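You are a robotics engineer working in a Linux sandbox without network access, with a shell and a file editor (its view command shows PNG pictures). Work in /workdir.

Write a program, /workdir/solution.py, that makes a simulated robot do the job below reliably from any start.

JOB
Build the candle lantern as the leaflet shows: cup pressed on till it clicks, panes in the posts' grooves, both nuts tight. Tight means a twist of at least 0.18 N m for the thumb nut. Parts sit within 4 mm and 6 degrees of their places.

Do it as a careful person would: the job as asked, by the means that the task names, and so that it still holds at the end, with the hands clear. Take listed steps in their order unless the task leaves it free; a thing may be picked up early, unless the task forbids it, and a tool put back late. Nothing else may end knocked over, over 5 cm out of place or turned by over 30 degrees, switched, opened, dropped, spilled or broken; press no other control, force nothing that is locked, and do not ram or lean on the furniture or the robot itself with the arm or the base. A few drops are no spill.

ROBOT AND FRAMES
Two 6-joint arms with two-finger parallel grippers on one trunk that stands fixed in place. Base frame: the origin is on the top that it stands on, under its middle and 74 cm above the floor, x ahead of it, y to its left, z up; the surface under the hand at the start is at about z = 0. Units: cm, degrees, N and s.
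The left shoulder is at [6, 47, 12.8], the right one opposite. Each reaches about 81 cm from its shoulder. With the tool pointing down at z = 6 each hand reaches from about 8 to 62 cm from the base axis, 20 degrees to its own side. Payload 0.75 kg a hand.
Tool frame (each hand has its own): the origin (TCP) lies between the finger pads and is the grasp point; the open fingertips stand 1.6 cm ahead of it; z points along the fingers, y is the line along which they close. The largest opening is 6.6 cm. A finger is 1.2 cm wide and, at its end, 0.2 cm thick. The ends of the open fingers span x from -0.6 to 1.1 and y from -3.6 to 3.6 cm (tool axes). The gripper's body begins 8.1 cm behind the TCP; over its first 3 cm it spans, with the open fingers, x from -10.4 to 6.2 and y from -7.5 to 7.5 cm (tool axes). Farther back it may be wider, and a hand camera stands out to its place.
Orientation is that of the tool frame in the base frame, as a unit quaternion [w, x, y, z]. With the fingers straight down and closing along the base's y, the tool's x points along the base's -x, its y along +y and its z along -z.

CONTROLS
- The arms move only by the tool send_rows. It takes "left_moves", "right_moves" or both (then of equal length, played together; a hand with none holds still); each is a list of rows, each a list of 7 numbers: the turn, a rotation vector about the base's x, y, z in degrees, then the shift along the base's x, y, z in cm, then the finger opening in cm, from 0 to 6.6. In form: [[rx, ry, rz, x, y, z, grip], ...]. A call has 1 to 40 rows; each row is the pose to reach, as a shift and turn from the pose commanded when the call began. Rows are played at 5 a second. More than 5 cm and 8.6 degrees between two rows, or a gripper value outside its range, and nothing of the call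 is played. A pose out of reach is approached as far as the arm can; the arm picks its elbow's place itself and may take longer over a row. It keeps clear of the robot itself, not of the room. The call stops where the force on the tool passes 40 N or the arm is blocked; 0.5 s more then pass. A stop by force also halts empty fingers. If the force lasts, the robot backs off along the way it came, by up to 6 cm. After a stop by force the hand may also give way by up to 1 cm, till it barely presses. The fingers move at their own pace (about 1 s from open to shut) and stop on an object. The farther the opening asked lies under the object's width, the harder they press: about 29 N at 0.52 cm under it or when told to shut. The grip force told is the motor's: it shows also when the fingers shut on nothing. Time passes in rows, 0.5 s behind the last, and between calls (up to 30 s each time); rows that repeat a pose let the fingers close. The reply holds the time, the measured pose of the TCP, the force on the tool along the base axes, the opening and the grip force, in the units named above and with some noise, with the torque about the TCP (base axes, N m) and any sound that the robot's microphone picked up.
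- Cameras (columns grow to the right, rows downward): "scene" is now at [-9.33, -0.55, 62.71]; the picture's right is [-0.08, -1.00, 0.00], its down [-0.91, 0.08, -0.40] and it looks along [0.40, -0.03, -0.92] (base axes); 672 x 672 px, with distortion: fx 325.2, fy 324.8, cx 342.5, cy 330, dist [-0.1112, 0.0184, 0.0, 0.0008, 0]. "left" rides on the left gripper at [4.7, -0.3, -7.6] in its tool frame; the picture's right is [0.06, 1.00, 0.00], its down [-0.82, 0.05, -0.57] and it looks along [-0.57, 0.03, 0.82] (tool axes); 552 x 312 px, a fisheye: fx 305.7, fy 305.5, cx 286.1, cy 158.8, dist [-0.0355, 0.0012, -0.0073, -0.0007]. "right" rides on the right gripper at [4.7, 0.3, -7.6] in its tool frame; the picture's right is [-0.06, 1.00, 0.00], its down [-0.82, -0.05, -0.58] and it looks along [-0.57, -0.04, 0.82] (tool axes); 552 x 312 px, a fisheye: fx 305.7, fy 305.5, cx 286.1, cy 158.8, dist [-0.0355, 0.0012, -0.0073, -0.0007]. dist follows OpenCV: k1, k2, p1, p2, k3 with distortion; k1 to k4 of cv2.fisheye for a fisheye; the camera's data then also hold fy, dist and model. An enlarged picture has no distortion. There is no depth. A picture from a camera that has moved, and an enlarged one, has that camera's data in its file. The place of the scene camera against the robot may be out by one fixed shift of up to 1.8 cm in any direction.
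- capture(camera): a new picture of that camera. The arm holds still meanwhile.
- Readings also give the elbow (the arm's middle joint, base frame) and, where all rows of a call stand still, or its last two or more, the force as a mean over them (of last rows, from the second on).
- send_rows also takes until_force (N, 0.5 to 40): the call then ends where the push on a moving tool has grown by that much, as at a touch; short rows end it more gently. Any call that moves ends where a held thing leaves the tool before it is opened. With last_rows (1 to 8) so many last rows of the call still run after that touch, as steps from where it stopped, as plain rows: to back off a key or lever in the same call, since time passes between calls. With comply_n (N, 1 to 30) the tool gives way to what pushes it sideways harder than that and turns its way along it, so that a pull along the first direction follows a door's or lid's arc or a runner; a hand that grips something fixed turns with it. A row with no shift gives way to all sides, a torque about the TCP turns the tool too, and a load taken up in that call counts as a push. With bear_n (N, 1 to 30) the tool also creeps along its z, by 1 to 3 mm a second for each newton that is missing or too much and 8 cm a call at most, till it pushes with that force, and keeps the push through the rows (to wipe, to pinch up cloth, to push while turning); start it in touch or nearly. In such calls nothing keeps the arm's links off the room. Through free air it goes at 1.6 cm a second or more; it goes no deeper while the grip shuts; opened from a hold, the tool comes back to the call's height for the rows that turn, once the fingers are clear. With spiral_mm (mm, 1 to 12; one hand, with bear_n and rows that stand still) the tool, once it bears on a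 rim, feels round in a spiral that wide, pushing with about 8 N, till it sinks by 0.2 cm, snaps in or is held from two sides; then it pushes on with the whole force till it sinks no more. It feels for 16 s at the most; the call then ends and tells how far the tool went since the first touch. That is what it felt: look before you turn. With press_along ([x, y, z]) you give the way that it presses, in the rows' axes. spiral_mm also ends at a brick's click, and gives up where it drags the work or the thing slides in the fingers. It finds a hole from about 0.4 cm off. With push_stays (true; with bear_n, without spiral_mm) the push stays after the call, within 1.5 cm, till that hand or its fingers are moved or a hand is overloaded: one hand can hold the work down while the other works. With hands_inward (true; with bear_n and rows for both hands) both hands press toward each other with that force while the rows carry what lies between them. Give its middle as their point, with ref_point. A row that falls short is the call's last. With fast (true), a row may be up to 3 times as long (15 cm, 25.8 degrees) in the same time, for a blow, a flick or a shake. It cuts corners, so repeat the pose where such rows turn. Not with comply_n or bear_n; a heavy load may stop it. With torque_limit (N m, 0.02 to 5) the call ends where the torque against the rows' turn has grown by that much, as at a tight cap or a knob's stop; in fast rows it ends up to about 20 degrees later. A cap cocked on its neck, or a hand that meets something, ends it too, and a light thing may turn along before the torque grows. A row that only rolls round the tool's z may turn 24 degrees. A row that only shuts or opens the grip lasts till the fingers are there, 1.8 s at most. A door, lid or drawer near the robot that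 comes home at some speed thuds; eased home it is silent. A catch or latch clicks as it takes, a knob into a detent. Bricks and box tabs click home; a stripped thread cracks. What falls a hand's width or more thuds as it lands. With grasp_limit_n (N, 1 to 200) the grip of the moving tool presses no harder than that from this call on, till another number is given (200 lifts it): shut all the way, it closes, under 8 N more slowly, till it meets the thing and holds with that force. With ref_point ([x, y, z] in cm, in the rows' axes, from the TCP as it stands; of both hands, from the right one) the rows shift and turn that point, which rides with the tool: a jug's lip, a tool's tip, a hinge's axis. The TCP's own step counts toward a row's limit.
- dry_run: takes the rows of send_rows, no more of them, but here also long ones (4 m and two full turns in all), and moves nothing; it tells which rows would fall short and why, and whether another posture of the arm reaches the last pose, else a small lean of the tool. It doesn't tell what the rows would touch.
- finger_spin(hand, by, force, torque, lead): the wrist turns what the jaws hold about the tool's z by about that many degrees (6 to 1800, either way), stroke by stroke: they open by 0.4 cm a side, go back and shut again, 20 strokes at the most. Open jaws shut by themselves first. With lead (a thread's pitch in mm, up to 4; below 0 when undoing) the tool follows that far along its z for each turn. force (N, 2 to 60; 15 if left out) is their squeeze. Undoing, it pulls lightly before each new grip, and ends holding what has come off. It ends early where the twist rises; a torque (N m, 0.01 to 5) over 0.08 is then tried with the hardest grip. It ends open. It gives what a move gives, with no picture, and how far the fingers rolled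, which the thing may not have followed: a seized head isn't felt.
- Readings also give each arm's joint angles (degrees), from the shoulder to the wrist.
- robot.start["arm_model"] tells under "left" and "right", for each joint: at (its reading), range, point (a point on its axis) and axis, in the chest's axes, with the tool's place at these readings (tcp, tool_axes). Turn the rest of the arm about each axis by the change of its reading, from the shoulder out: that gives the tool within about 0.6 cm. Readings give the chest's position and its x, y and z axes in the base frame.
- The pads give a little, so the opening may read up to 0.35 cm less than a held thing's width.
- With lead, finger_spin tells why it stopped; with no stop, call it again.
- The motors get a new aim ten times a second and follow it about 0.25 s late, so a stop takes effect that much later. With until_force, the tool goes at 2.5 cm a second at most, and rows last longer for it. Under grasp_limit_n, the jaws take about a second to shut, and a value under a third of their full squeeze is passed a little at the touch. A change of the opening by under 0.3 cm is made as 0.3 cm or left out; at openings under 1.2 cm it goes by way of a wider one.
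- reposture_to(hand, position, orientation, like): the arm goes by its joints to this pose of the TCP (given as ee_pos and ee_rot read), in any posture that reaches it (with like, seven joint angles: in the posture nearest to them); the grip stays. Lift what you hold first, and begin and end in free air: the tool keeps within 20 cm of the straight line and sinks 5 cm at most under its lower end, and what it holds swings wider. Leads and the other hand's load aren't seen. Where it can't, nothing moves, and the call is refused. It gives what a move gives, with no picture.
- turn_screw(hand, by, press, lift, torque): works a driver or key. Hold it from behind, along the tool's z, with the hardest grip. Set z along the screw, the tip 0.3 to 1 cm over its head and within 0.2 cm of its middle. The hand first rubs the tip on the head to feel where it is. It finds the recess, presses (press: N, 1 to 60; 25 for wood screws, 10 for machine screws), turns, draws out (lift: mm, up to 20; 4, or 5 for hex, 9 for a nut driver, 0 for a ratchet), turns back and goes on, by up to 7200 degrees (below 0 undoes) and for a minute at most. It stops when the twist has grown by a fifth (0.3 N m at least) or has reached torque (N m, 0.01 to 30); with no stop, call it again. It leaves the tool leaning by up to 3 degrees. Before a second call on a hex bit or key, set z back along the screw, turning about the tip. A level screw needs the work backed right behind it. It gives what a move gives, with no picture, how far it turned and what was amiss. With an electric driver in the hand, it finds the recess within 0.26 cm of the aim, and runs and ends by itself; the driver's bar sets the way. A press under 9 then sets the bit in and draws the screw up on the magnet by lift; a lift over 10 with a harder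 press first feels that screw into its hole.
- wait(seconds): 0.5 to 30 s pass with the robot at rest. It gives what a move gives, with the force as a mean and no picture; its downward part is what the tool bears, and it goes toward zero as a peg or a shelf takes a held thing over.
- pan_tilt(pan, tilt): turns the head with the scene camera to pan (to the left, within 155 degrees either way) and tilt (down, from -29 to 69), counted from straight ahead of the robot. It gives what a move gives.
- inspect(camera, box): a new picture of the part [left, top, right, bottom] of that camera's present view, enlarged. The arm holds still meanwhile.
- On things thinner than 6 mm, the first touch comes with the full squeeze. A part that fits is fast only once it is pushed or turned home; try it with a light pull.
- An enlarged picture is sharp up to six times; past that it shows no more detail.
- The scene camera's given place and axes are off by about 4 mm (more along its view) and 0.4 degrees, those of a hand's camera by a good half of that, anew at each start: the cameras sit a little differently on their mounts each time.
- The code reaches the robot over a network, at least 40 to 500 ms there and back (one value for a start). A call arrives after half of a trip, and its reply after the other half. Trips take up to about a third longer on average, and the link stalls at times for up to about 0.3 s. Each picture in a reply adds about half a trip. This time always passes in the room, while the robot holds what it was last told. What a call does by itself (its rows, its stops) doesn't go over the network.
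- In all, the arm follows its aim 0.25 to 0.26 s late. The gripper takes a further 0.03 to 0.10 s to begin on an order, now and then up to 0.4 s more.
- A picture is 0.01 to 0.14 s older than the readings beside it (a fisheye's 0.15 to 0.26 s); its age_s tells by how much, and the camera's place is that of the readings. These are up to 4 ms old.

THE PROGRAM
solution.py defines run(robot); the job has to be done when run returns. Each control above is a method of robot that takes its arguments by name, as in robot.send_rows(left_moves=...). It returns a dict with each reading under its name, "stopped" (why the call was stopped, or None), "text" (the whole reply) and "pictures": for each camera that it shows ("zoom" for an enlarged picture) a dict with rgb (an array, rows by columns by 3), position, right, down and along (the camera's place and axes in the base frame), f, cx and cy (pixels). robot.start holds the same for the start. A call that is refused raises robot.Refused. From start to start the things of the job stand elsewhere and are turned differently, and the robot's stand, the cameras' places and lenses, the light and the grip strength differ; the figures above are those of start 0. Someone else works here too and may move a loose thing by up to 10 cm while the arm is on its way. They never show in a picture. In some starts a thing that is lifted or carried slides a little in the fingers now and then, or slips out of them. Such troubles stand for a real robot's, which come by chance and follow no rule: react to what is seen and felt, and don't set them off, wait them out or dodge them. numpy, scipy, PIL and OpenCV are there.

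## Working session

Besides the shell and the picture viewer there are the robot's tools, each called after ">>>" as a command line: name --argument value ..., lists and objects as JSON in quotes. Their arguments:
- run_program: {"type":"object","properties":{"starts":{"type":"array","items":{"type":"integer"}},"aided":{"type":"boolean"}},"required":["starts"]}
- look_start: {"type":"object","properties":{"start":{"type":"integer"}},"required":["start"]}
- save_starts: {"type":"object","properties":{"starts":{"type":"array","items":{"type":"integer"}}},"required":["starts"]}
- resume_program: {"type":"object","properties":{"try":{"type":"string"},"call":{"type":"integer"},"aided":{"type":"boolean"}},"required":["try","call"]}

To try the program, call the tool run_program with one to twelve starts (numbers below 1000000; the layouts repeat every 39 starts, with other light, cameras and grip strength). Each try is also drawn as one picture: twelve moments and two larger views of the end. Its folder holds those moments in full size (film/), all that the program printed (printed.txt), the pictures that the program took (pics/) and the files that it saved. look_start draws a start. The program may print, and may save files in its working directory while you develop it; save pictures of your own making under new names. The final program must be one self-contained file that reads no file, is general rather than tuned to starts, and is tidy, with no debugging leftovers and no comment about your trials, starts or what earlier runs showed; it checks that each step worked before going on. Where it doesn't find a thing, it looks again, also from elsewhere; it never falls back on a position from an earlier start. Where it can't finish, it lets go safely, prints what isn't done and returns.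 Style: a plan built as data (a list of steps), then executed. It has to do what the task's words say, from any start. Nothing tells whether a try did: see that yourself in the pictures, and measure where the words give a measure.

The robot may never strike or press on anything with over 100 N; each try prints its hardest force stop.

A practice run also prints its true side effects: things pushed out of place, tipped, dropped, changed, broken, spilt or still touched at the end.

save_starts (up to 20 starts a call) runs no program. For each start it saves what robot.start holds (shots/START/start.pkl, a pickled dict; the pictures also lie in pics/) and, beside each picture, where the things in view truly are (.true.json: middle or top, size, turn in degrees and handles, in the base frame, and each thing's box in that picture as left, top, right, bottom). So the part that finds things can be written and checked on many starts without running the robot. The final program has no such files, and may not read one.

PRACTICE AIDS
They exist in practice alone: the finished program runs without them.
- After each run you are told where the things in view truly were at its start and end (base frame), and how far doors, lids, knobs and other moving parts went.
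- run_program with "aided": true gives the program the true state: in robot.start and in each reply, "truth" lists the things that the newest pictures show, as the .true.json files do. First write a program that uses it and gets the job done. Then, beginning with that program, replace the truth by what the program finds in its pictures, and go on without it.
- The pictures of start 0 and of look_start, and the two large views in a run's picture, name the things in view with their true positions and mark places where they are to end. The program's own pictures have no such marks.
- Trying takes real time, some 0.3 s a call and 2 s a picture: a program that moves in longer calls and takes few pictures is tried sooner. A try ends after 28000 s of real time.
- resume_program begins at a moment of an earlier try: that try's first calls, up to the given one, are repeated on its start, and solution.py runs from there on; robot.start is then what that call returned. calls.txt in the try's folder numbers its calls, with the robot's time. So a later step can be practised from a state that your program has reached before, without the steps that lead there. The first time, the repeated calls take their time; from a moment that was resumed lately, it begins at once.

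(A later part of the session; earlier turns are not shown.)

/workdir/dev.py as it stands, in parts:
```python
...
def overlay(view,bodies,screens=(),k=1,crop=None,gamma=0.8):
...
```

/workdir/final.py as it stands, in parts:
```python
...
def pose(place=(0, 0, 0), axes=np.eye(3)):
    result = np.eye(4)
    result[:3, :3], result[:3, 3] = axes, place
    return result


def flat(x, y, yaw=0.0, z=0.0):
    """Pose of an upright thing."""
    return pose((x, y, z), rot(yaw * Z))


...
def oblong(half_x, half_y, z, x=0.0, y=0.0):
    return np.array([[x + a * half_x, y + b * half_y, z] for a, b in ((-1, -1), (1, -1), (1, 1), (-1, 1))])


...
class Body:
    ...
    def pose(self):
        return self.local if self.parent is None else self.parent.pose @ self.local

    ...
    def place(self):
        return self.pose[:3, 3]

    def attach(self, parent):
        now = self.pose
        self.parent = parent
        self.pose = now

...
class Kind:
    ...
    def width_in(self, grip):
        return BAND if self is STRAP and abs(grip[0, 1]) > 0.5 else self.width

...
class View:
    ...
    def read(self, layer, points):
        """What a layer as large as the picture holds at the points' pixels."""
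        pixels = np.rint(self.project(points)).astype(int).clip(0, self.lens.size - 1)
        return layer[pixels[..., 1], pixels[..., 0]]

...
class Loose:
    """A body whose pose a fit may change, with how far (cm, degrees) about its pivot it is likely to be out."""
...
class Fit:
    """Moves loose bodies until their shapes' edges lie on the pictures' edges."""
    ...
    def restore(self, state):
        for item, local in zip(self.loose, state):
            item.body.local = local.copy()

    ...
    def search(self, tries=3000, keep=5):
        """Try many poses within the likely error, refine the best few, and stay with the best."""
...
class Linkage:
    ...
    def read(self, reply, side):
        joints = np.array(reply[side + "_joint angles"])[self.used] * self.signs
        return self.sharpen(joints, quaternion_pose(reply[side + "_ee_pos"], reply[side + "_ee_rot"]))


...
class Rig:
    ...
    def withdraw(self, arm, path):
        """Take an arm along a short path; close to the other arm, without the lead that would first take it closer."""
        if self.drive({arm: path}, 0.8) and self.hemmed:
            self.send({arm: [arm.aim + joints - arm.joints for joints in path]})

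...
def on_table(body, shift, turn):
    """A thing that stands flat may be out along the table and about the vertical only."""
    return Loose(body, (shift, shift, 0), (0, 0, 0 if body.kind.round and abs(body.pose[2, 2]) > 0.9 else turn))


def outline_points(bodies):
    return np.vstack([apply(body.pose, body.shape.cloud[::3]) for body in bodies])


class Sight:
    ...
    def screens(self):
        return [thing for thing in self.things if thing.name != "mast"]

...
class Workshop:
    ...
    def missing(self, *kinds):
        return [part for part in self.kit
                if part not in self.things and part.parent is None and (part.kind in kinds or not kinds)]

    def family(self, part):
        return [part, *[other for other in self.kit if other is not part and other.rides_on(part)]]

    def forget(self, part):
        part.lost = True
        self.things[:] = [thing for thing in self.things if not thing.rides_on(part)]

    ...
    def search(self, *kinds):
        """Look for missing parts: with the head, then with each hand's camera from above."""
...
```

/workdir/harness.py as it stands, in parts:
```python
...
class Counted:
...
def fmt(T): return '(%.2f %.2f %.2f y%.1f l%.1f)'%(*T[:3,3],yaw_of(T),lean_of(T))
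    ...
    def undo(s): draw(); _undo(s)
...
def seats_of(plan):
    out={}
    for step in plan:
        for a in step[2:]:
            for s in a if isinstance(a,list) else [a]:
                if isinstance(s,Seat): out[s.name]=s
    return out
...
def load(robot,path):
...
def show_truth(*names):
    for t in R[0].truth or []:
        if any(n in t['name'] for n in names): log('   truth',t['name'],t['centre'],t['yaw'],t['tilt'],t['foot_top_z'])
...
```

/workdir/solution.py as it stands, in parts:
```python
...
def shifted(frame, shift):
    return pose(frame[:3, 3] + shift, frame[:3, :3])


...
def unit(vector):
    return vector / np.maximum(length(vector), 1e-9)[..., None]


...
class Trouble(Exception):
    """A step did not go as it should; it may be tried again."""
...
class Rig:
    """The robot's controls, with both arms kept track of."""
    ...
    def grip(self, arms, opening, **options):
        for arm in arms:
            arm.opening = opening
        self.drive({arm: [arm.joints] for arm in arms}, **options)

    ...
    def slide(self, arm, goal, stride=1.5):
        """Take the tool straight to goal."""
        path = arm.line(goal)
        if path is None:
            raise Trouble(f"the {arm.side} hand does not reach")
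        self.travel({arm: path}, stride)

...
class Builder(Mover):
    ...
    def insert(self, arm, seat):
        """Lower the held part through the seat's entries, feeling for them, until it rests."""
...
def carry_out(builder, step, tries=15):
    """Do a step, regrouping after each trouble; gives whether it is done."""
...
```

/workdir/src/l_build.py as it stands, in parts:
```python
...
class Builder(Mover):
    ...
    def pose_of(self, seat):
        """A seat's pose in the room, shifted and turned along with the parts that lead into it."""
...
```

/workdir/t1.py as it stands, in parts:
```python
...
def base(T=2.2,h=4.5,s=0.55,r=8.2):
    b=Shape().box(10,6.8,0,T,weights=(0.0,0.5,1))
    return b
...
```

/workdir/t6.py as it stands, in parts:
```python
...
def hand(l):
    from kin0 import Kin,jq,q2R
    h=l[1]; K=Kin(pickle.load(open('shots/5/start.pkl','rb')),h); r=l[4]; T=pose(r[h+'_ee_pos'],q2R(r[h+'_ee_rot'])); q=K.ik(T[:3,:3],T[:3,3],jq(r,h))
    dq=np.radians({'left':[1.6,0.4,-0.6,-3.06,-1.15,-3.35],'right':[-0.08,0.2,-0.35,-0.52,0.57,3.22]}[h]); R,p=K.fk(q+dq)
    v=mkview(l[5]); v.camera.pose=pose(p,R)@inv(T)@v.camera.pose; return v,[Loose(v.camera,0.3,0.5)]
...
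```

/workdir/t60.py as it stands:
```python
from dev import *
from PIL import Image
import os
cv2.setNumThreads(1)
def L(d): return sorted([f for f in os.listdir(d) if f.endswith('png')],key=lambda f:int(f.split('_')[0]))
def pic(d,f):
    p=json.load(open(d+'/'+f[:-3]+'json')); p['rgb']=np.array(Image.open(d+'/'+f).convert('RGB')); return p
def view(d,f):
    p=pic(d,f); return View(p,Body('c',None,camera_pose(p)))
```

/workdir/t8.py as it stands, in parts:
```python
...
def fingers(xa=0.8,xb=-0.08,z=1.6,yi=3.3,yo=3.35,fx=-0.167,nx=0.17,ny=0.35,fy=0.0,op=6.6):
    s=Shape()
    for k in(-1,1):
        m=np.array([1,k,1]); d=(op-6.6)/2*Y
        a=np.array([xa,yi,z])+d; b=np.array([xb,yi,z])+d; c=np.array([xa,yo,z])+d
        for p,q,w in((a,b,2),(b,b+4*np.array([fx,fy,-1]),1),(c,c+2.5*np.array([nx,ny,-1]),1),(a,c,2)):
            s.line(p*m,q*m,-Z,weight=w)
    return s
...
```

View /tmp/m228.png

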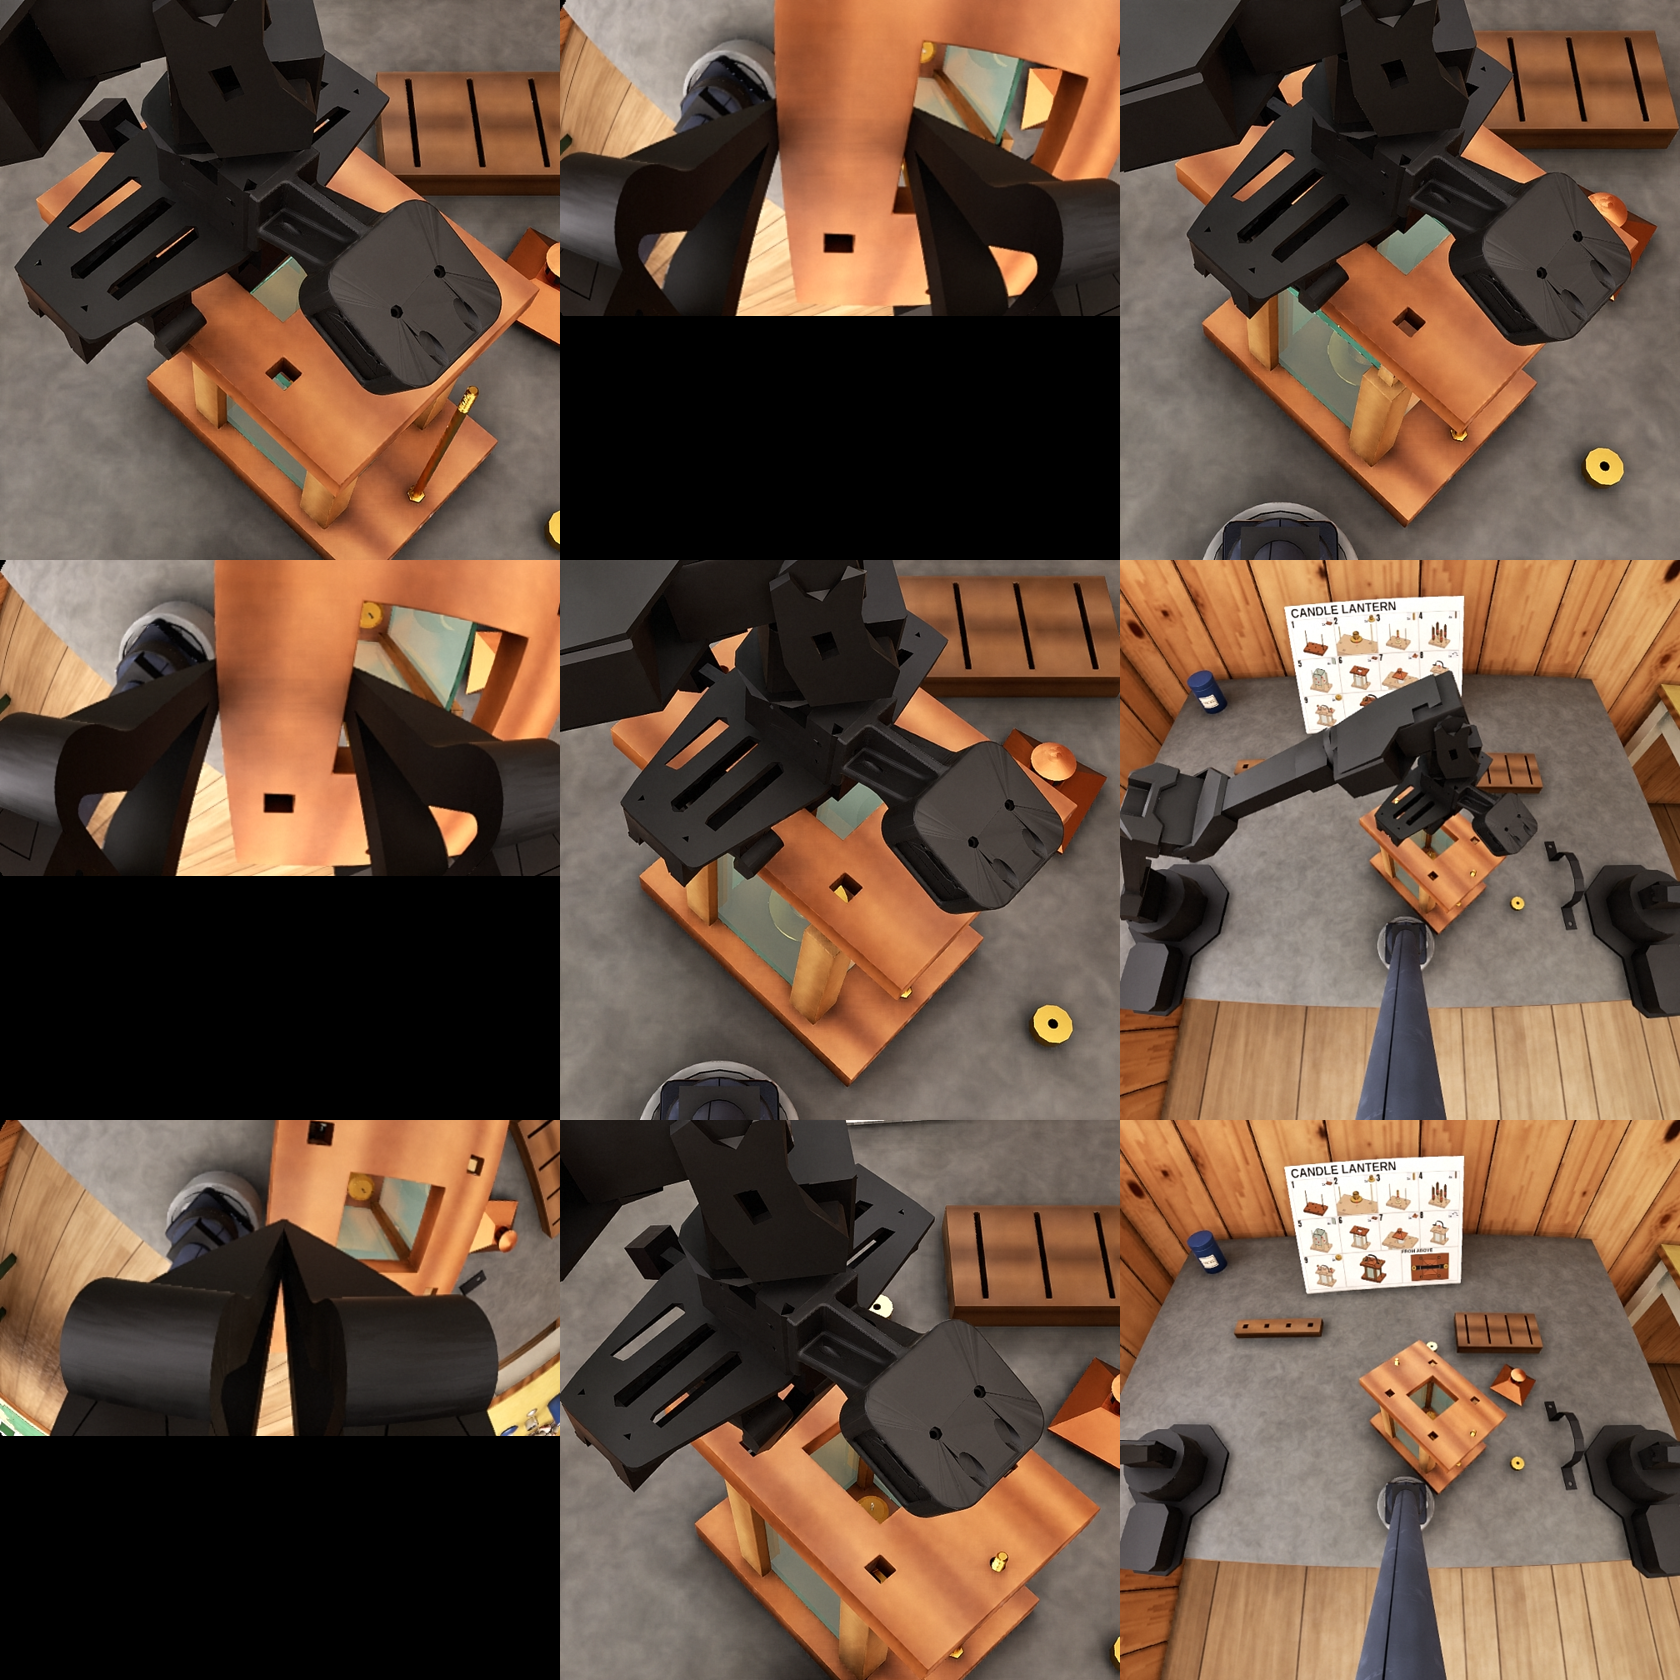

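```bash
cd /workdir && cp -r src src_bak15 && grep -n "def back_off" -A32 src/l_build.py && grep -n "def regroup" -A18 src/l_build.py && sed -n 644,803p solution.py && sed -n 1309,1317p solution.py && python3 - <<'E'
import re
E
cat runs/095_start228/pics/778_scene.json; cat dev.py | head -30
```

```text
468:    def back_off(self, arm):
469-        """Draw a hand out of the work: an empty one along its fingers, a full one upward."""
470-        if arm.held and arm.width < arm.held.kind.width_in(arm.held.grip) * 0.5:
471-            self.forget(arm.held)
472-            arm.held.attach(None)
473-            arm.held = None
474-        if not arm.held and arm.opening < arm.width + 0.3 and arm.opening < WIDE:
475-            self.rig.grip([arm], min(arm.width + 1.0, WIDE))
476-        for _ in range(10):
477-            way = Z if arm.held else -arm.hand.pose[:3, 2]
478-            path = arm.line(shifted(arm.hand.pose, 2 * way))
479-            if path is None or self.space(arm).clearance(arm.joints) > 1.2:
480-                break
481-            self.rig.withdraw(arm, path)
482-
483-    def look_below(self, part):
484-        """Look whether a part that has left the fingers has dropped back into its rack, or on into its seat."""
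485-        (parent, local), (_, seat, taken), lost_at = part.home, self.under_way, part.pose
486-        places = [(parent, parent.pose @ local)] if parent else []
487-        if taken is part and length((self.pose_of(seat) - lost_at)[:2, 3]) < 4:
488-            places += [(self.base, self.pose_of(seat) @ pose(rise * Z)) for rise in (THREAD * seat.thread, *seat.entries)]
489-        for part.parent, part.pose in places:
490-            if self.sight.measure(None, [self.sight.view(None, outline_points([part]))], [part], [Loose(part, 0.1, 1.5)]):
491-                self.things.append(part)
492-                return
493-        part.parent, part.pose = None, lost_at
494-
495-    def put_back(self, arm):
496-        """Put the held part into its rack, if it has one, or else on the table."""
497-        part, (parent, local) = arm.held, arm.held.home
498-        if part.rack:
499-            parent, local = part.rack, inv(part.rack.pose) @ Righter(self, part, arm).best_slot(part.grip)
500-            depth = parent.kind.height - apply(local, part.shape.cloud)[:, 2].min()
566:    def regroup(self, afresh):
567-        """Draw the hands back and look round; a held part is put back to start afresh, or if it has no seat to go to."""
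568-        for seat in self.filled:
569-            seat.swing = None
570-        for arm in self.arms:
571-            self.back_off(arm)
572-        self.park(*[arm for arm in self.arms if not arm.held])
573-        for part in self.missing():
574-            if part.home:
575-                self.look_below(part)
576-        if self.sight.table is not None:
577-            self.look_round()
578-        for arm in self.arms:
579-            if arm.held and (afresh or arm.held not in self.under_way):
580-                self.put_back(arm)
581-
582-    def locate(self, seat, part, overview):
583-        """Look from close by for a part in or over its seat; gives whether it is there."""
584-        first, seated = part.local, inv(self.base.pose) @ self.pose_of(seat)
class Loose:
    """A body whose pose a fit may change, with how far (cm, degrees) about its pivot it is likely to be out."""

    def __init__(self, body, shift=0.0, turn=0.0, pivot=(0, 0, 0), axes=np.eye(3), doubt=None):
        self.body, self.pivot = body, pose(pivot)
        spread = np.r_[np.ones(3) * shift, np.ones(3) * turn].clip(1e-4)
        self.root = np.kron(np.eye(2), axes) * spread if doubt is None else np.linalg.cholesky(doubt)
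        self.first = body.local.copy()

    def frame(self):
        return self.body.pose @ self.pivot

    def step(self, amount):
        self.body.pose = moved(self.frame(), self.root @ amount) @ inv(self.pivot)

    def strain(self):
        """How far it has gone, in units of the likely error."""
        first = self.first if self.body.parent is None else self.body.parent.pose @ self.first
        return np.linalg.solve(self.root, offset(self.frame(), first @ self.pivot))

    def undo(self):
        self.body.local = self.first.copy()


class Trace:
    """The edge points of one body in one view."""

    def __init__(self, view, body, screens, spacing=5.0):
        self.view, self.body = view, body
        self.points, self.directions, self.weights = view.samples(body, screens, spacing)

    def locate(self):
        frame = self.body.pose
        self.world = apply(frame, self.points)
        self.pixels, self.normals = self.view.normals(self.world, self.directions @ frame[:3, :3].T)

    def flow(self, loose):
        """Pixel motion of each point for each unit of each loose body's error."""
        eye = inv(self.view.camera.pose)
        local = apply(eye, self.world)
        jacobian = np.stack([self.view.lens.project(local + 0.01 * axis) - self.pixels for axis in eye[:3, :3].T], -1)
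        blocks = []
        for item in loose:
            sign = int(self.body.rides_on(item.body)) - int(self.view.camera.rides_on(item.body))
            lever = np.radians(np.cross((self.world - item.frame()[:3, 3])[:, None], jacobian))
            blocks.append(sign * 100 * np.concatenate([jacobian, lever], 2) @ item.root)
        return np.concatenate(blocks, 2)

    def match(self, reach, width):
        """For each point: the distance to the likeliest edge across it, and how clear that edge is."""
        strength = self.view.profiles(self.pixels, self.normals, reach + 1)
        left, mid, right = strength[:, :-2], strength[:, 1:-1], strength[:, 2:]
        vertex = 0.5 * (left - right) / np.minimum(left - 2 * mid + right, -1e-6)
        places = np.arange(-reach, reach + 1) + vertex.clip(-1, 1)
        clear = ((mid >= left) & (mid > right)) * mid**2 / (mid**2 + EDGE_LEVEL**2)
        best = np.argmax(clear * mid**0.3 * np.exp(-0.5 * (places / width)**2), 1)
        rows = np.arange(len(best))
        return places[rows, best], clear[rows, best]


class Fit:
    """Moves loose bodies until their shapes' edges lie on the pictures' edges."""

    def __init__(self, views, bodies, loose, screens=()):
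        self.views, self.bodies, self.loose = views, bodies, loose
        self.screens = [*bodies, *screens]
        self.support, self.seen, self.doubt = {}, {}, None

    def traces(self, spacing=5.0):
        traces = [Trace(view, body, self.screens, spacing) for view in self.views for body in self.bodies]
        return [trace for trace in traces if len(trace.points) > 2]

    def state(self):
        return [item.body.local.copy() for item in self.loose]

    def restore(self, state):
        for item, local in zip(self.loose, state):
            item.body.local = local.copy()

    def step(self, amount):
        for k, item in enumerate(self.loose):
            item.step(amount[6 * k:6 * k + 6])

    def refine(self, widths=(4, 3, 2, 1.5, 1, 1), traces=None):
        traces = self.traces() if traces is None else traces
        size = 6 * len(self.loose)
        for width in widths:
            normal, pull = np.eye(size), -np.concatenate([item.strain() for item in self.loose])
            self.support = dict.fromkeys(self.bodies, 0.0)
            self.seen = dict.fromkeys(self.bodies, 1e-6)
            for trace in traces:
                trace.locate()
                miss, clear = trace.match(int(2 * width + 1), width)
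                rows = np.einsum("ni,nij->nj", trace.normals, trace.flow(self.loose))
                weight = trace.weights * clear / (1 + (miss / (0.8 * width))**2)**2 / (1.2 * width)**2
                normal += rows.T @ (rows * weight[:, None])
                pull += rows.T @ (miss * weight)
                self.support[trace.body] += np.sum(trace.weights * clear * np.exp(-0.5 * miss**2))
                self.seen[trace.body] += trace.weights.sum()
            self.doubt = np.linalg.inv(normal)
            self.step(self.doubt @ pull)
        return self

    def quality(self, *bodies):
        """The share of these bodies' expected edges (or of all) that the pictures bear out."""
        bodies = bodies or self.bodies
        return sum(self.support[body] for body in bodies) / sum(self.seen[body] for body in bodies)

    def search(self, tries=3000, keep=5):
        """Try many poses within the likely error, refine the best few, and stay with the best."""
        traces = self.traces(7.0)
        if not traces:
            return self.refine(traces=traces)
        for trace in traces:
            trace.locate()
        start, size = self.state(), 6 * len(self.loose)
        flows = [trace.flow(self.loose) for trace in traces]
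        picks = [np.linspace(0, len(t.points) - 1, min(len(t.points), 120)).astype(int) for t in traces]
        total = sum(trace.weights.sum() for trace in traces)

        def score(amounts, blur):
            result = -0.003 * np.sum(amounts**2, 1)
            for trace, flow, pick in zip(traces, flows, picks):
                pixels = trace.pixels[pick] + (amounts @ flow[pick].reshape(-1, size).T).reshape(len(amounts), -1, 2)
                hits = trace.view.edge_scores(pixels, trace.normals[pick], blur) @ trace.weights[pick]
                result = result + hits * len(trace.points) / len(pick) / total
            return result

        stacked = np.concatenate([flow.reshape(-1, size) for flow in flows])
        power, ways = np.linalg.eigh(2 * stacked.T @ stacked / len(stacked))
        sway = np.sqrt(power.clip(1e-9))
        random = np.random.default_rng(0)
        amounts = np.vstack([np.zeros(size), 1.2 * random.standard_normal((tries, size))])
        blur = int(np.clip(sway.max() / 5, 2, 8))
        scores = score(amounts, blur)
        seeds = []
        for index in np.argsort(-scores):
            if all(length((amounts[index] - seed) @ ways * sway) > 1.5 * blur for seed in seeds):
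                seeds.append(amounts[index])
                if len(seeds) == 3 * keep:
                    break
        seeds = np.array(seeds)
        for stride, blur in ((blur, blur), (blur / 2, blur), (2.5, 2), (1.5, 2), (1.0, 2)):
            jumps = random.standard_normal((len(seeds), 60, size)) * np.minimum(0.5, 0.6 * stride / sway) @ ways.T
            jumps[:, 0] = 0
            trials = seeds[:, None] + jumps
            scores = score(trials.reshape(-1, size), blur).reshape(len(seeds), -1)
            seeds = trials[np.arange(len(seeds)), scores.argmax(1)]
        results = []
        for seed in seeds[np.argsort(-scores.max(1))[:keep]]:
            self.restore(start)
            self.step(seed)
            self.refine((3, 2, 1.5, 1), traces)
            strain = np.concatenate([item.strain() for item in self.loose])
            results.append((self.quality() - 0.003 * strain @ strain, self.state()))
        self.restore(max(results, key=lambda result: result[0])[1])
        return self.refine((2, 1.5, 1, 1))


# ---------------------------------------------------------------- an arm's geometry
def on_table(body, shift, turn):
    """A thing that stands flat may be out along the table and about the vertical only."""
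    return Loose(body, (shift, shift, 0), (0, 0, 0 if body.kind.round and abs(body.pose[2, 2]) > 0.9 else turn))


def outline_points(bodies):
    return np.vstack([apply(body.pose, body.shape.cloud[::3]) for body in bodies])


{"position": [-8.66, 0.01, 63.24], "right": [0.0015, -1.0, 0.0], "down": [-0.8824, -0.0013, -0.4705], "along": [0.4705, 0.0007, -0.8824], "f": 383.2, "cx": 342.5, "cy": 330.0, "fy": 382.8, "dist": [-0.1112, 0.0184, 0.0, 0.0008, 0], "model": "radial", "age_s": 0.031}import glob,pickle,json,sys,time
for f in sorted(glob.glob('/workdir/src/*.py')): exec(compile(open(f).read(),f,'exec'))
np.set_printoptions(precision=2,suppress=True,linewidth=180)
from mont import mont
def pics(run): return [l for l in pickle.load(open(run+'/log.pkl','rb')) if l[5] is not None]
def overlay(view,bodies,screens=(),k=1,crop=None,gamma=0.8):
    im=cv2.resize((255*(view.rgb/255)**gamma).astype(np.uint8),None,fx=k,fy=k,interpolation=cv2.INTER_CUBIC)
    allp=[]
    for b in bodies:
        t=Trace(view,b,[*bodies,*screens],4.0)
        if len(t.points)==0: continue
        t.locate(); gap,clear=t.match(3,1); allp.append(t.pixels)
        for p,g,c in zip(t.pixels,gap,clear):
            q=np.rint((p+0.5)*k-0.5).astype(int)
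            im[max(q[1],0):q[1]+1+(k>1),max(q[0],0):q[0]+1+(k>1)]=(0,255,0) if abs(g)<1 and c>0.4 else (255,0,255)
    if crop and allp:
        a=np.vstack(allp); c=((a.min(0)+a.max(0))/2*k).astype(int); c=c.clip(crop//2,np.maximum(np.array(im.shape[1::-1])-crop//2,crop//2))
        im=im[max(c[1]-crop//2,0):c[1]+crop//2,max(c[0]-crop//2,0):c[0]+crop//2]
    return im
def filepic(base):
    p=json.load(open(base+'.json')); p['rgb']=cv2.imread(base+'.png')[...,::-1].copy(); return p
def rectify(view,frame,hx,hy,s=40):
    gx,gy=np.meshgrid(np.arange(-hx,hx,1/s),np.arange(hy,-hy,-1/s))
    px=view.project(apply(frame,np.stack([gx,gy,0*gx],-1))).astype(np.float32)
    return cv2.remap(view.rgb,px,None,cv2.INTER_CUBIC)
def pic_of(run,n):
    calls=[int(l.split()[0]) for l in open('/workdir/runs/%s/calls.txt'%run) if l.split()[-1] in('capture','inspect')]
    files=sorted((f for f in glob.glob('/workdir/runs/%s/pics/*.json'%run) if '.true' not in f),key=lambda f:int(f.split('/')[-1].split('_')[0]))
    return files[len(files)-len(calls)+calls.index(n)][:-5]
```

```bash
cd /workdir && python3 - <<'E'
p='src/l_build.py'; s=open(p).read()
old=s[s.index('    def back_off(self, arm):'):s.index('        if not arm.held and arm.opening < arm.width + 0.3')]
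new='''    def check_hold(self, arm):
        """Note if a held part has left the fingers."""
        if arm.held and arm.width < arm.held.kind.width_in(arm.held.grip) * 0.5:
            self.forget(arm.held)
            arm.held.attach(None)
            arm.held = None

    def back_off(self, arm):
        """Draw a hand out of the work: an empty one along its fingers, a full one upward."""
        self.check_hold(arm)
'''
s=s.replace(old,new)
s=s.replace('''            self.rig.withdraw(arm, path)

    def look_below''','''            self.rig.withdraw(arm, path)
        self.check_hold(arm)

    def look_below''')
s=s.replace('''        part.parent, part.pose = None, lost_at

    def put_back''','''        part.parent, part.pose = None, lost_at

    def look_on_posts(self, seat):
        """Look for the lost top frame on the posts, where it hides the base, which may have moved along with it."""
        deck, lost_at, ranked = self.deck, self.deck.pose, []
        deck.parent, deck.pose = self.base, self.pose_of(seat)
        seated, parts = deck.local, [deck, *[part for part in self.family(self.base) if part is not deck]]
        views = [self.sight.view(None, np.vstack([outline_points(parts) + shift for shift in oblong(3, 3, 0)]))]
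        for rise in (0, *seat.entries):
            deck.local = seated @ pose(rise * Z)
            loose = [on_table(self.base, 1.3, 4), Loose(deck, 0.15, 1.5)]
            fit = Fit(views, parts, loose, self.sight.screens()).search()
            ranked.append((min(fit.quality(deck), fit.quality(self.base)), fit.state()))
            for item in loose:
                item.undo()
        quality, state = max(ranked, key=lambda item: item[0])
        if quality > self.sight.GOOD:
            fit.restore(state)
            self.things += [part for part in parts if part not in self.things]
        else:
            deck.parent, deck.pose = None, lost_at

    def put_back''')
s=s.replace('''                self.look_below(part)
        if self.sight.table''','''                self.look_below(part)
        if self.deck in self.missing() and self.deck in self.under_way:
            self.look_on_posts(self.under_way[1])
        if self.sight.table''')
open(p,'w').write(s)
E
diff src_bak15/l_build.py src/l_build.py; python3 build.py
cat > t61.py <<'E'
import harness as H
from harness import *
from t60 import view
cv2.setNumThreads(1)
b,plan,first=H.load(None,'082_start168/state_667.pkl')
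seat=H.seats_of(plan)['top frame']
print(fmt(b.base.pose),[p.name for p in b.family(b.base)],seat.entries)
b.things[:]=b.family(b.base)
v=view('runs/095_start228/pics','778_scene.png')
b.sight.view=lambda *a: v
_q=Fit.search
def q(s,*a):
    r=_q(s,*a); print('    deck %.2f base %.2f all %.2f'%(s.quality(b.deck),s.quality(b.base),s.quality()),fmt(b.base.pose),'deck z %.2f'%b.deck.place[2]); return r
Fit.search=q
yaw=float(sys.argv[1])
for dx,dy,dt in((0,0,0),(2,0,3),(-1.5,1.5,-4),(0,-2.5,2),(3,2,6)):
    b.base.pose=flat(14.3+dx,-4.2+dy,yaw+dt); b.deck.parent=None; b.deck.pose=flat(20,0,0,25)
    if b.deck in b.things: b.things.remove(b.deck)
    t=time.time(); b.look_on_posts(seat); print((dx,dy,dt),b.deck in b.things,fmt(b.base.pose),fmt(b.deck.pose),'%.1fs'%(time.time()-t))
    if dx==2: cv2.imwrite('/tmp/o228.png',overlay(v,b.family(b.base),k=3,crop=700)[...,::-1])
E
timeout 200 python3 t61.py 48
```

```text
468,469c468,469
<     def back_off(self, arm):
<         """Draw a hand out of the work: an empty one along its fingers, a full one upward."""
---
>     def check_hold(self, arm):
>         """Note if a held part has left the fingers."""
473a474,477
> 
>     def back_off(self, arm):
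>         """Draw a hand out of the work: an empty one along its fingers, a full one upward."""
>         self.check_hold(arm)
481a486
>         self.check_hold(arm)
494a500,519
>     def look_on_posts(self, seat):
>         """Look for the lost top frame on the posts, where it hides the base, which may have moved along with it."""
>         deck, lost_at, ranked = self.deck, self.deck.pose, []
>         deck.parent, deck.pose = self.base, self.pose_of(seat)
>         seated, parts = deck.local, [deck, *[part for part in self.family(self.base) if part is not deck]]
>         views = [self.sight.view(None, np.vstack([outline_points(parts) + shift for shift in oblong(3, 3, 0)]))]
>         for rise in (0, *seat.entries):
>             deck.local = seated @ pose(rise * Z)
>             loose = [on_table(self.base, 1.3, 4), Loose(deck, 0.15, 1.5)]
>             fit = Fit(views, parts, loose, self.sight.screens()).search()
>             ranked.append((min(fit.quality(deck), fit.quality(self.base)), fit.state()))
>             for item in loose:
>                 item.undo()
>         quality, state = max(ranked, key=lambda item: item[0])
>         if quality > self.sight.GOOD:
>             fit.restore(state)
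>             self.things += [part for part in parts if part not in self.things]
>         else:
>             deck.parent, deck.pose = None, lost_at
> 
575a601,602
>         if self.deck in self.missing() and self.deck in self.under_way:
>             self.look_on_posts(self.under_way[1])
3196 lines; long: []
(16.34 -5.97 0.00 y44.7 l0.0) ['base', 'cup', 'candle', 'post', 'post', 'post', 'post', 'pane', 'pane', 'pane', 'pane'] [3.8000000000000007, 1.5]
    deck 0.69 base 0.62 all 0.63 (15.04 -4.31 0.00 y42.3 l0.0) deck z 15.37
    deck 0.44 base 0.48 all 0.44 (14.56 -4.20 -0.00 y42.6 l0.0) deck z 18.95
    deck 0.83 base 0.72 all 0.72 (14.93 -4.35 0.00 y42.5 l0.0) deck z 16.68
(0, 0, 0) True (14.93 -4.35 0.00 y42.5 l0.0) (14.88 -4.21 16.68 y42.5 l5.0) 0.8s
    deck 0.69 base 0.63 all 0.62 (15.02 -4.34 0.00 y42.5 l0.0) deck z 15.36
    deck 0.44 base 0.52 all 0.45 (14.57 -4.19 -0.00 y42.8 l0.0) deck z 18.95
    deck 0.81 base 0.71 all 0.71 (14.94 -4.35 0.00 y42.5 l0.0) deck z 16.69
(2, 0, 3) True (14.94 -4.35 0.00 y42.5 l0.0) (14.88 -4.21 16.69 y42.4 l4.8) 0.6s
    deck 0.68 base 0.65 all 0.63 (15.01 -4.34 0.00 y42.3 l0.0) deck z 15.36
    deck 0.42 base 0.42 all 0.42 (14.43 -4.21 -0.00 y42.0 l0.0) deck z 18.86
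    deck 0.74 base 0.72 all 0.67 (14.93 -4.35 0.00 y42.3 l0.0) deck z 16.70
(-1.5, 1.5, -4) True (14.93 -4.35 0.00 y42.3 l0.0) (14.89 -4.22 16.70 y41.7 l3.5) 0.6s
    deck 0.69 base 0.63 all 0.62 (15.02 -4.33 0.00 y42.4 l0.0) deck z 15.37
    deck 0.45 base 0.43 all 0.44 (14.52 -4.24 -0.00 y42.5 l0.0) deck z 18.93
    deck 0.83 base 0.72 all 0.72 (14.94 -4.34 0.00 y42.5 l0.0) deck z 16.67
(0, -2.5, 2) True (14.94 -4.34 0.00 y42.5 l0.0) (14.89 -4.21 16.67 y42.5 l5.0) 0.6s
    deck 0.69 base 0.62 all 0.62 (15.03 -4.33 0.00 y42.4 l0.0) deck z 15.36
    deck 0.44 base 0.52 all 0.45 (14.56 -4.20 -0.00 y42.8 l0.0) deck z 18.94
    deck 0.83 base 0.72 all 0.72 (14.94 -4.34 0.00 y42.5 l0.0) deck z 16.67
(3, 2, 6) True (14.94 -4.34 0.00 y42.5 l0.0) (14.89 -4.21 16.67 y42.6 l5.1) 0.6s
```

```bash
cd /workdir && cat > sol_inj2.py <<'E'
import sys; sys.path.insert(0,'/workdir')
def run(robot):
    import harness as H
    H.cv2.setNumThreads(1); H.LIMIT[:]=1000,6
    b,plan,first=H.load(robot,'082_start168/state_667.pkl')
    rig=b.rig; C=H.Rig.creep; done=[]
    def creep(s,arm,goal,point=(0,0,0),*a,**k):
        left=C(s,arm,goal,point,*a,**k)
        if not done and arm.held is b.deck and b.deck.place[2]<H.BOARD+H.POST+H.TENON+0.8:
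            done.append(1)
            # drag the base along by the rods, behind the program's back, and let the frame go
            way=H.unit((arm.linkage.shoulder-arm.hand.place)*[1,1,0])
            rig.slide(arm,H.shifted(arm.hand.pose,2.0*way),0.4)
            W=H.Rig.withdraw
            def withdraw(s,arm,path):
                H.Rig.withdraw=W
                rig.grip([arm],b.deck.kind.opening); rig.slide(arm,H.shifted(arm.hand.pose,6*H.Z)); rig.grip([arm],0.0)
            H.Rig.withdraw=withdraw
            raise H.Trouble('injected: meets something')
        return left
    H.Rig.creep=creep
    for step in plan[first:first+2]:
        print(step[0],H.carry_out(b,step)); H.log('base',H.fmt(b.base.pose),'deck',H.fmt(b.deck.pose)); H.show_truth('frame','base','hood')
E
cp sol_inj2.py solution.py
```

```text
(no output)
```

```bash
cd /workdir && cmp solution.py sol_inj2.py && echo "harness in place" && ls -la final.py final_095.py && ls runs | tail -3
```

```text
harness in place
-rw-r--r-- 1 agent agent 165044 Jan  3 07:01 final.py
-rw-r--r-- 1 agent agent 163617 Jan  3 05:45 final_095.py
095_start231
095_start232
095_start254
```

>>> resume_program --try "082_start168" --call 667 --aided true

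```text
start 168: the program ran to its end; ended at 1290 s after 124 calls; force stops 0; side effects: none; picture: runs/096_start168/film.png
truly, at the start (base frame, cm): lantern base middle [45.1, 6.5, 9.5], turned 92.0 degrees; beeswax candle middle [31.2, 6.3, 3.5], turned 87.0 degrees; corner post middle [47.5, 45.4, 8.5], turned -90.0 degrees; glass pane middle [45.5, -9.4, 7.0], turned 0.0 degrees; corner post middle [47.5, 39.8, 8.5], turned 0.0 degrees; glass pane middle [45.5, -14.4, 7.0], turned 0.0 degrees; corner post middle [47.5, 34.2, 8.5], turned -90.0 degrees; glass pane middle [45.5, -19.6, 7.0], turned 0.0 degrees; corner post middle [47.5, 28.6, 8.5], turned 180.0 degrees; glass pane middle [45.5, -24.4, 7.0], turned 0.0 degrees; top frame middle [32.8, 35.4, 0.8], turned 81.0 degrees; copper hood middle [26.6, -1.8, 2.8], turned -171.0 degrees; strap handle middle [54.6, -21.1, 3.8], turned -95.0 degrees; candle cup middle [30.5, 17.9, 1.7], turned -3.0 degrees; thumb nut middle [32.5, -26.1, 0.8], turned -161.0 degrees; thumb nut middle [16.2, -24.7, 0.8], turned 143.0 degrees
truly, at the end (base frame, cm): lantern base middle [16.1, -4.3, 9.5], turned -136.0 degrees; beeswax candle middle [16.1, -4.3, 7.1], turned -94.0 degrees; corner post middle [23.0, -4.4, 8.7], turned 134.0 degrees; glass pane middle [12.7, -7.6, 8.7], turned 134.0 degrees; corner post middle [16.0, -11.1, 8.7], turned 43.0 degrees; glass pane middle [19.5, -7.8, 8.7], turned 43.0 degrees; corner post middle [9.4, -4.1, 8.7], turned -46.0 degrees; glass pane middle [12.9, -0.7, 8.7], turned 44.0 degrees; corner post middle [16.3, 2.5, 8.7], turned -137.0 degrees; top frame middle [16.2, -4.3, 16.0], turned 43.0 degrees; copper hood middle [16.3, -4.3, 18.8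], turned -137.0 degrees; strap handle middle [54.6, -21.1, 3.8], turned -95.0 degrees; thumb nut middle [32.5, -26.1, 0.8], turned -161.0 degrees; thumb nut middle [16.2, -24.7, 0.8], turned 143.0 degrees
put the top frame on: injected: meets something
put the top frame on True
put the hood in True
```

```bash
cd /workdir && python3 build.py && cp final.py final_097.py && cp final.py solution.py && python3 -m py_compile solution.py && diff final_095.py solution.py | grep -c '^[<>]'; cut -c1-170 runs/096_start168/log.txt | sed -n 1,45p; grep -E "inspect|capture" runs/096_start168/calls.txt | tail -32 | head -22 | tr '\n' ';'
```

```text
3196 lines; long: []
31
[667 0s] WAY top frame left 1.1
[669 1095s] look l OK frame 0.92/186 | hand [-0.    0.   -0.04  0.    0.09 -0.  ] | frame [ 0.02 -0.01  0.    0.   -0.    0.04] 0.2s
[671 1098s] look l OK frame 0.90/209 | hand [-0.    0.    0.    0.03  0.06 -0.  ] | frame [-0.    0.01 -0.   -0.   -0.   -0.02] 0.2s
[680 1114s] INHAND frame sunk -0.15 [-0.13  0.02 -0.01 -0.28 -0.32 -0.47] 0.75
[683 1116s] look l OK frame 0.75/288 base 0.81/153 cup 0.56/31 candle 0.51/16 | hand [ 0.02 -0.04  0.   -0.07 -0.13 -0.06] | frame [ 0.01  0.02 -0.02 -0.13 -0.08 -0.31] |
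[687 1121s] look l OK frame 0.71/295 base 0.81/137 cup 0.63/21 candle 0.61/20 | hand [ 0.01  0.01 -0.    0.   -0.03  0.  ] | frame [ 0.   -0.    0.    0.03  0.01 -0.01] |
[692 1136s] entry 3.8000000000000007 0.026275802988184438 [-0.11  0.17  3.38  0.76  0.08 -0.3 ]
[697 1145s] PRINT put the top frame on: injected: meets something
[703 1157s] look - FAIL frame 0.17/420 | hand  | frame [0. 0. 0. 0. 0. 0.] 0.3s
[704 1157s] look - FAIL frame 0.18/441 | hand  | frame [0. 0. 0. 0. 0. 0.] 0.2s
[705 1157s] look - FAIL frame 0.11/436 | hand  | frame [0. 0. 0. 0. 0. 0.] 0.3s
[707 1157s] still base 0.76 1.0 [-0.01  0.01]
[707 1157s] still post rack 0.91 1.0 [-0.09 -0.  ]
[707 1157s] still pane rack 0.83 1.0 [0.03 0.01]
[707 1157s] still hood 0.87 0.85 [-0.02 -0.05]
[707 1157s] still strap 0.8 0.98 [-0.16 -0.09]
[707 1157s] still nut 0.93 1.0 [ 0.02 -0.  ]
[707 1157s] still nut 0.94 1.0 [-0.01  0.  ]
[710 1165s] AUDIT base 0.82/156 frame 0.92/429 cup 0.82/6 candle 0.78/13 post 0.74/74 post 0.66/49 post 0.00/0 post 0.59/125 pane 0.65/3 pane 0.90/25 pane 0.98/8 pane 0.0
[712 1170s] look r OK frame 0.94/206 candle 0.00/0 cup 0.66/7 pane 0.91/7 | hand [ 0.04 -0.02 -0.05 -0.05 -0.06 -0.02] 0.3s
[712 1170s] look r OK frame 0.93/636 | hand [-0.    0.    0.01 -0.01 -0.02 -0.  ] | frame [-0.    0.    0.   -0.    0.01 -0.  ] 0.2s
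[715 1179s] look r OK frame 0.89/172 base 0.55/36 | hand [-0.    0.   -0.01  0.06  0.05  0.01] | frame [-0.02  0.02  0.01 -0.08  0.16  0.12] | base [ 0.01 -0.07  0.   -0.
[718 1183s] look r OK frame 0.90/186 base 0.57/39 | hand [-0.01  0.   -0.02  0.02  0.02  0.01] | frame [-0.01  0.01  0.01  0.21  0.07  0.04] | base [ 0.01 -0.    0.   -0.
[726 1195s] INHAND frame sunk -0.06 [-0.03  0.01  0.02 -0.08  0.02 -0.09] 0.82
[729 1198s] look r OK frame 0.89/532 base 0.85/160 cup 0.61/20 candle 0.71/14 | hand [-0.02  0.04  0.05 -0.01  0.01  0.  ] | frame [-0.03 -0.05  0.01  0.06  0.16  0.  ] |
[733 1203s] look r OK frame 0.89/529 base 0.85/157 cup 0.59/16 candle 0.76/22 | hand [ 0.01  0.01 -0.   -0.06  0.   -0.  ] | frame [-0.   -0.    0.    0.01  0.01  0.  ] |
[736 1209s] entry 3.8000000000000007 -0.017265945311319086 [-0.03 -0.05  3.33 -0.44  0.27  0.32]
[742 1215s] look r OK frame 0.89/532 base 0.81/162 cup 0.49/17 candle 0.73/45 | hand [-0.    0.02 -0.04 -0.02  0.    0.02] | frame [ 0.   -0.    0.    0.02 -0.02  0.02] |
[747 1224s] entry 1.5 0.07990866613566538 [-0.08  0.08  1.13  0.36  0.34 -0.3 ]
[752 1232s] seated 0.026586930722320212 [ 0.03 -0.01  0.03  0.34  0.31 -0.13]
[756 1236s] look r OK frame 0.88/565 base 0.77/199 cup 0.77/34 candle 0.75/59 | hand [ 0.02 -0.02  0.03  0.03  0.02 -0.01] | frame [ 0.01 -0.03  0.   -0.39 -0.18 -0.11] |
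[756 1236s] DONE top frame [ 0.04 -0.04  0.03 -0.05  0.13 -0.24]
[756 1236s] base (15.95 -4.23 -0.00 y43.5 l0.0) deck (15.99 -4.27 15.23 y43.2 l0.1)
[756 1236s]    truth lantern base [16.1, -4.3, 9.5] -136.0 0 [0.0, 19.0]
[756 1236s]    truth top frame [16.2, -4.3, 16.0] 43.0 0 [15.2, 16.8]
[756 1236s]    truth copper hood [32.2, -16.0, 2.8] -171.0 0 [0.0, 5.6]
[756 1236s] WAY hood right 0.8
[758 1241s] look r OK hood 0.88/165 | hand [-0.    0.   -0.01 -0.   -0.09  0.  ] | hood [-0.04 -0.03  0.   -0.    0.    0.1 ] 0.1s
[763 1248s] look r OK hood 0.89/211 | hand [ 0.    0.   -0.03  0.03 -0.07 -0.  ] | hood [-0.   -0.    0.   -0.    0.    0.05] 0.2s
[772 1263s] INHAND hood sunk -0.01 [ 0.04 -0.03 -0.05  0.03  0.04  0.2 ] 0.83
[775 1266s] look r OK hood 0.78/366 base 0.85/147 frame 0.86/413 cup 0.00/0 | hand [-0.03 -0.01  0.03 -0.02  0.05 -0.05] | hood [-0.    0.02 -0.05  0.08  0.09  0.06] | ba
[779 1272s] look r OK hood 0.78/361 base 0.87/138 frame 0.88/397 cup 0.00/0 | hand [ 0.01 -0.01  0.02 -0.03 -0.04 -0.03] | hood [ 0.   -0.    0.   -0.01 -0.02  0.01] | ba
[783 1279s] entry 0.8 0.04570452845759121 [-0.05 -0.03  0.4  -0.23  0.01 -0.05]
[787 1285s] seated 0.0564388550206566 [ 0.03  0.05  0.06  0.04  0.25 -0.06]
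[791 1289s] look r OK hood 0.86/424 base 0.85/148 frame 0.89/418 cup 0.00/0 | hand [ 0.    0.02  0.01  0.01 -0.03  0.01] | hood [ 0.05 -0.01 -0.   -0.03 -0.31  0.04] | ba
683 1117.0 s inspect;686 1121.5 s capture;687 1121.8 s inspect;703 1157.5 s inspect;704 1158.1 s inspect;705 1158.7 s inspect;706 1159.4 s inspect;707 1161.0 s capture;710 1164.8 s inspect;712 1169.7 s capture;715 1179.4 s capture;718 1183.4 s capture;725 1194.8 s capture;726 1195.2 s inspect;728 1197.7 s capture;729 1198.0 s inspect;732 1202.9 s capture;733 1203.2 s inspect;741 1215.4 s capture;742 1215.7 s inspect;755 1236.1 s capture;756 1236.4 s inspect;
```

```bash
cd /workdir; cmp solution.py final_097.py && echo ok; stat -c '%y %n' final_095.py runs/096_start168/film.png runs/095_start*/film.png runs/092_start*/film.png | cut -c12-19,36- | sort; for d in runs/095_start*; do echo -n "$(wc -l < $d/calls.txt) "; done; nproc; uptime
```

```text
ok
00:00:00 runs/092_start211/film.png
00:00:00 runs/092_start212/film.png
00:00:00 runs/092_start213/film.png
00:00:00 runs/092_start214/film.png
00:00:00 runs/092_start215/film.png
00:00:00 runs/092_start216/film.png
00:00:00 runs/092_start217/film.png
00:00:00 runs/092_start218/film.png
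00:00:00 runs/092_start219/film.png
00:00:00 runs/092_start220/film.png
00:00:00 runs/092_start221/film.png
00:00:00 runs/092_start246/film.png
00:00:00 runs/095_start222/film.png
00:00:00 runs/095_start223/film.png
00:00:00 runs/095_start224/film.png
00:00:00 runs/095_start225/film.png
00:00:00 runs/095_start226/film.png
00:00:00 runs/095_start227/film.png
00:00:00 runs/095_start228/film.png
00:00:00 runs/095_start229/film.png
00:00:00 runs/095_start230/film.png
00:00:00 runs/095_start231/film.png
00:00:00 runs/095_start232/film.png
00:00:00 runs/095_start254/film.png
00:00:00 runs/096_start168/film.png
05:45:53 final_095.py
1121 1038 1016 1076 1038 1061 1186 1132 1039 1077 1173 960 2
 07:38:51 up 1 day, 14:11,  0 users,  load average: 0.00, 0.01, 0.00
```

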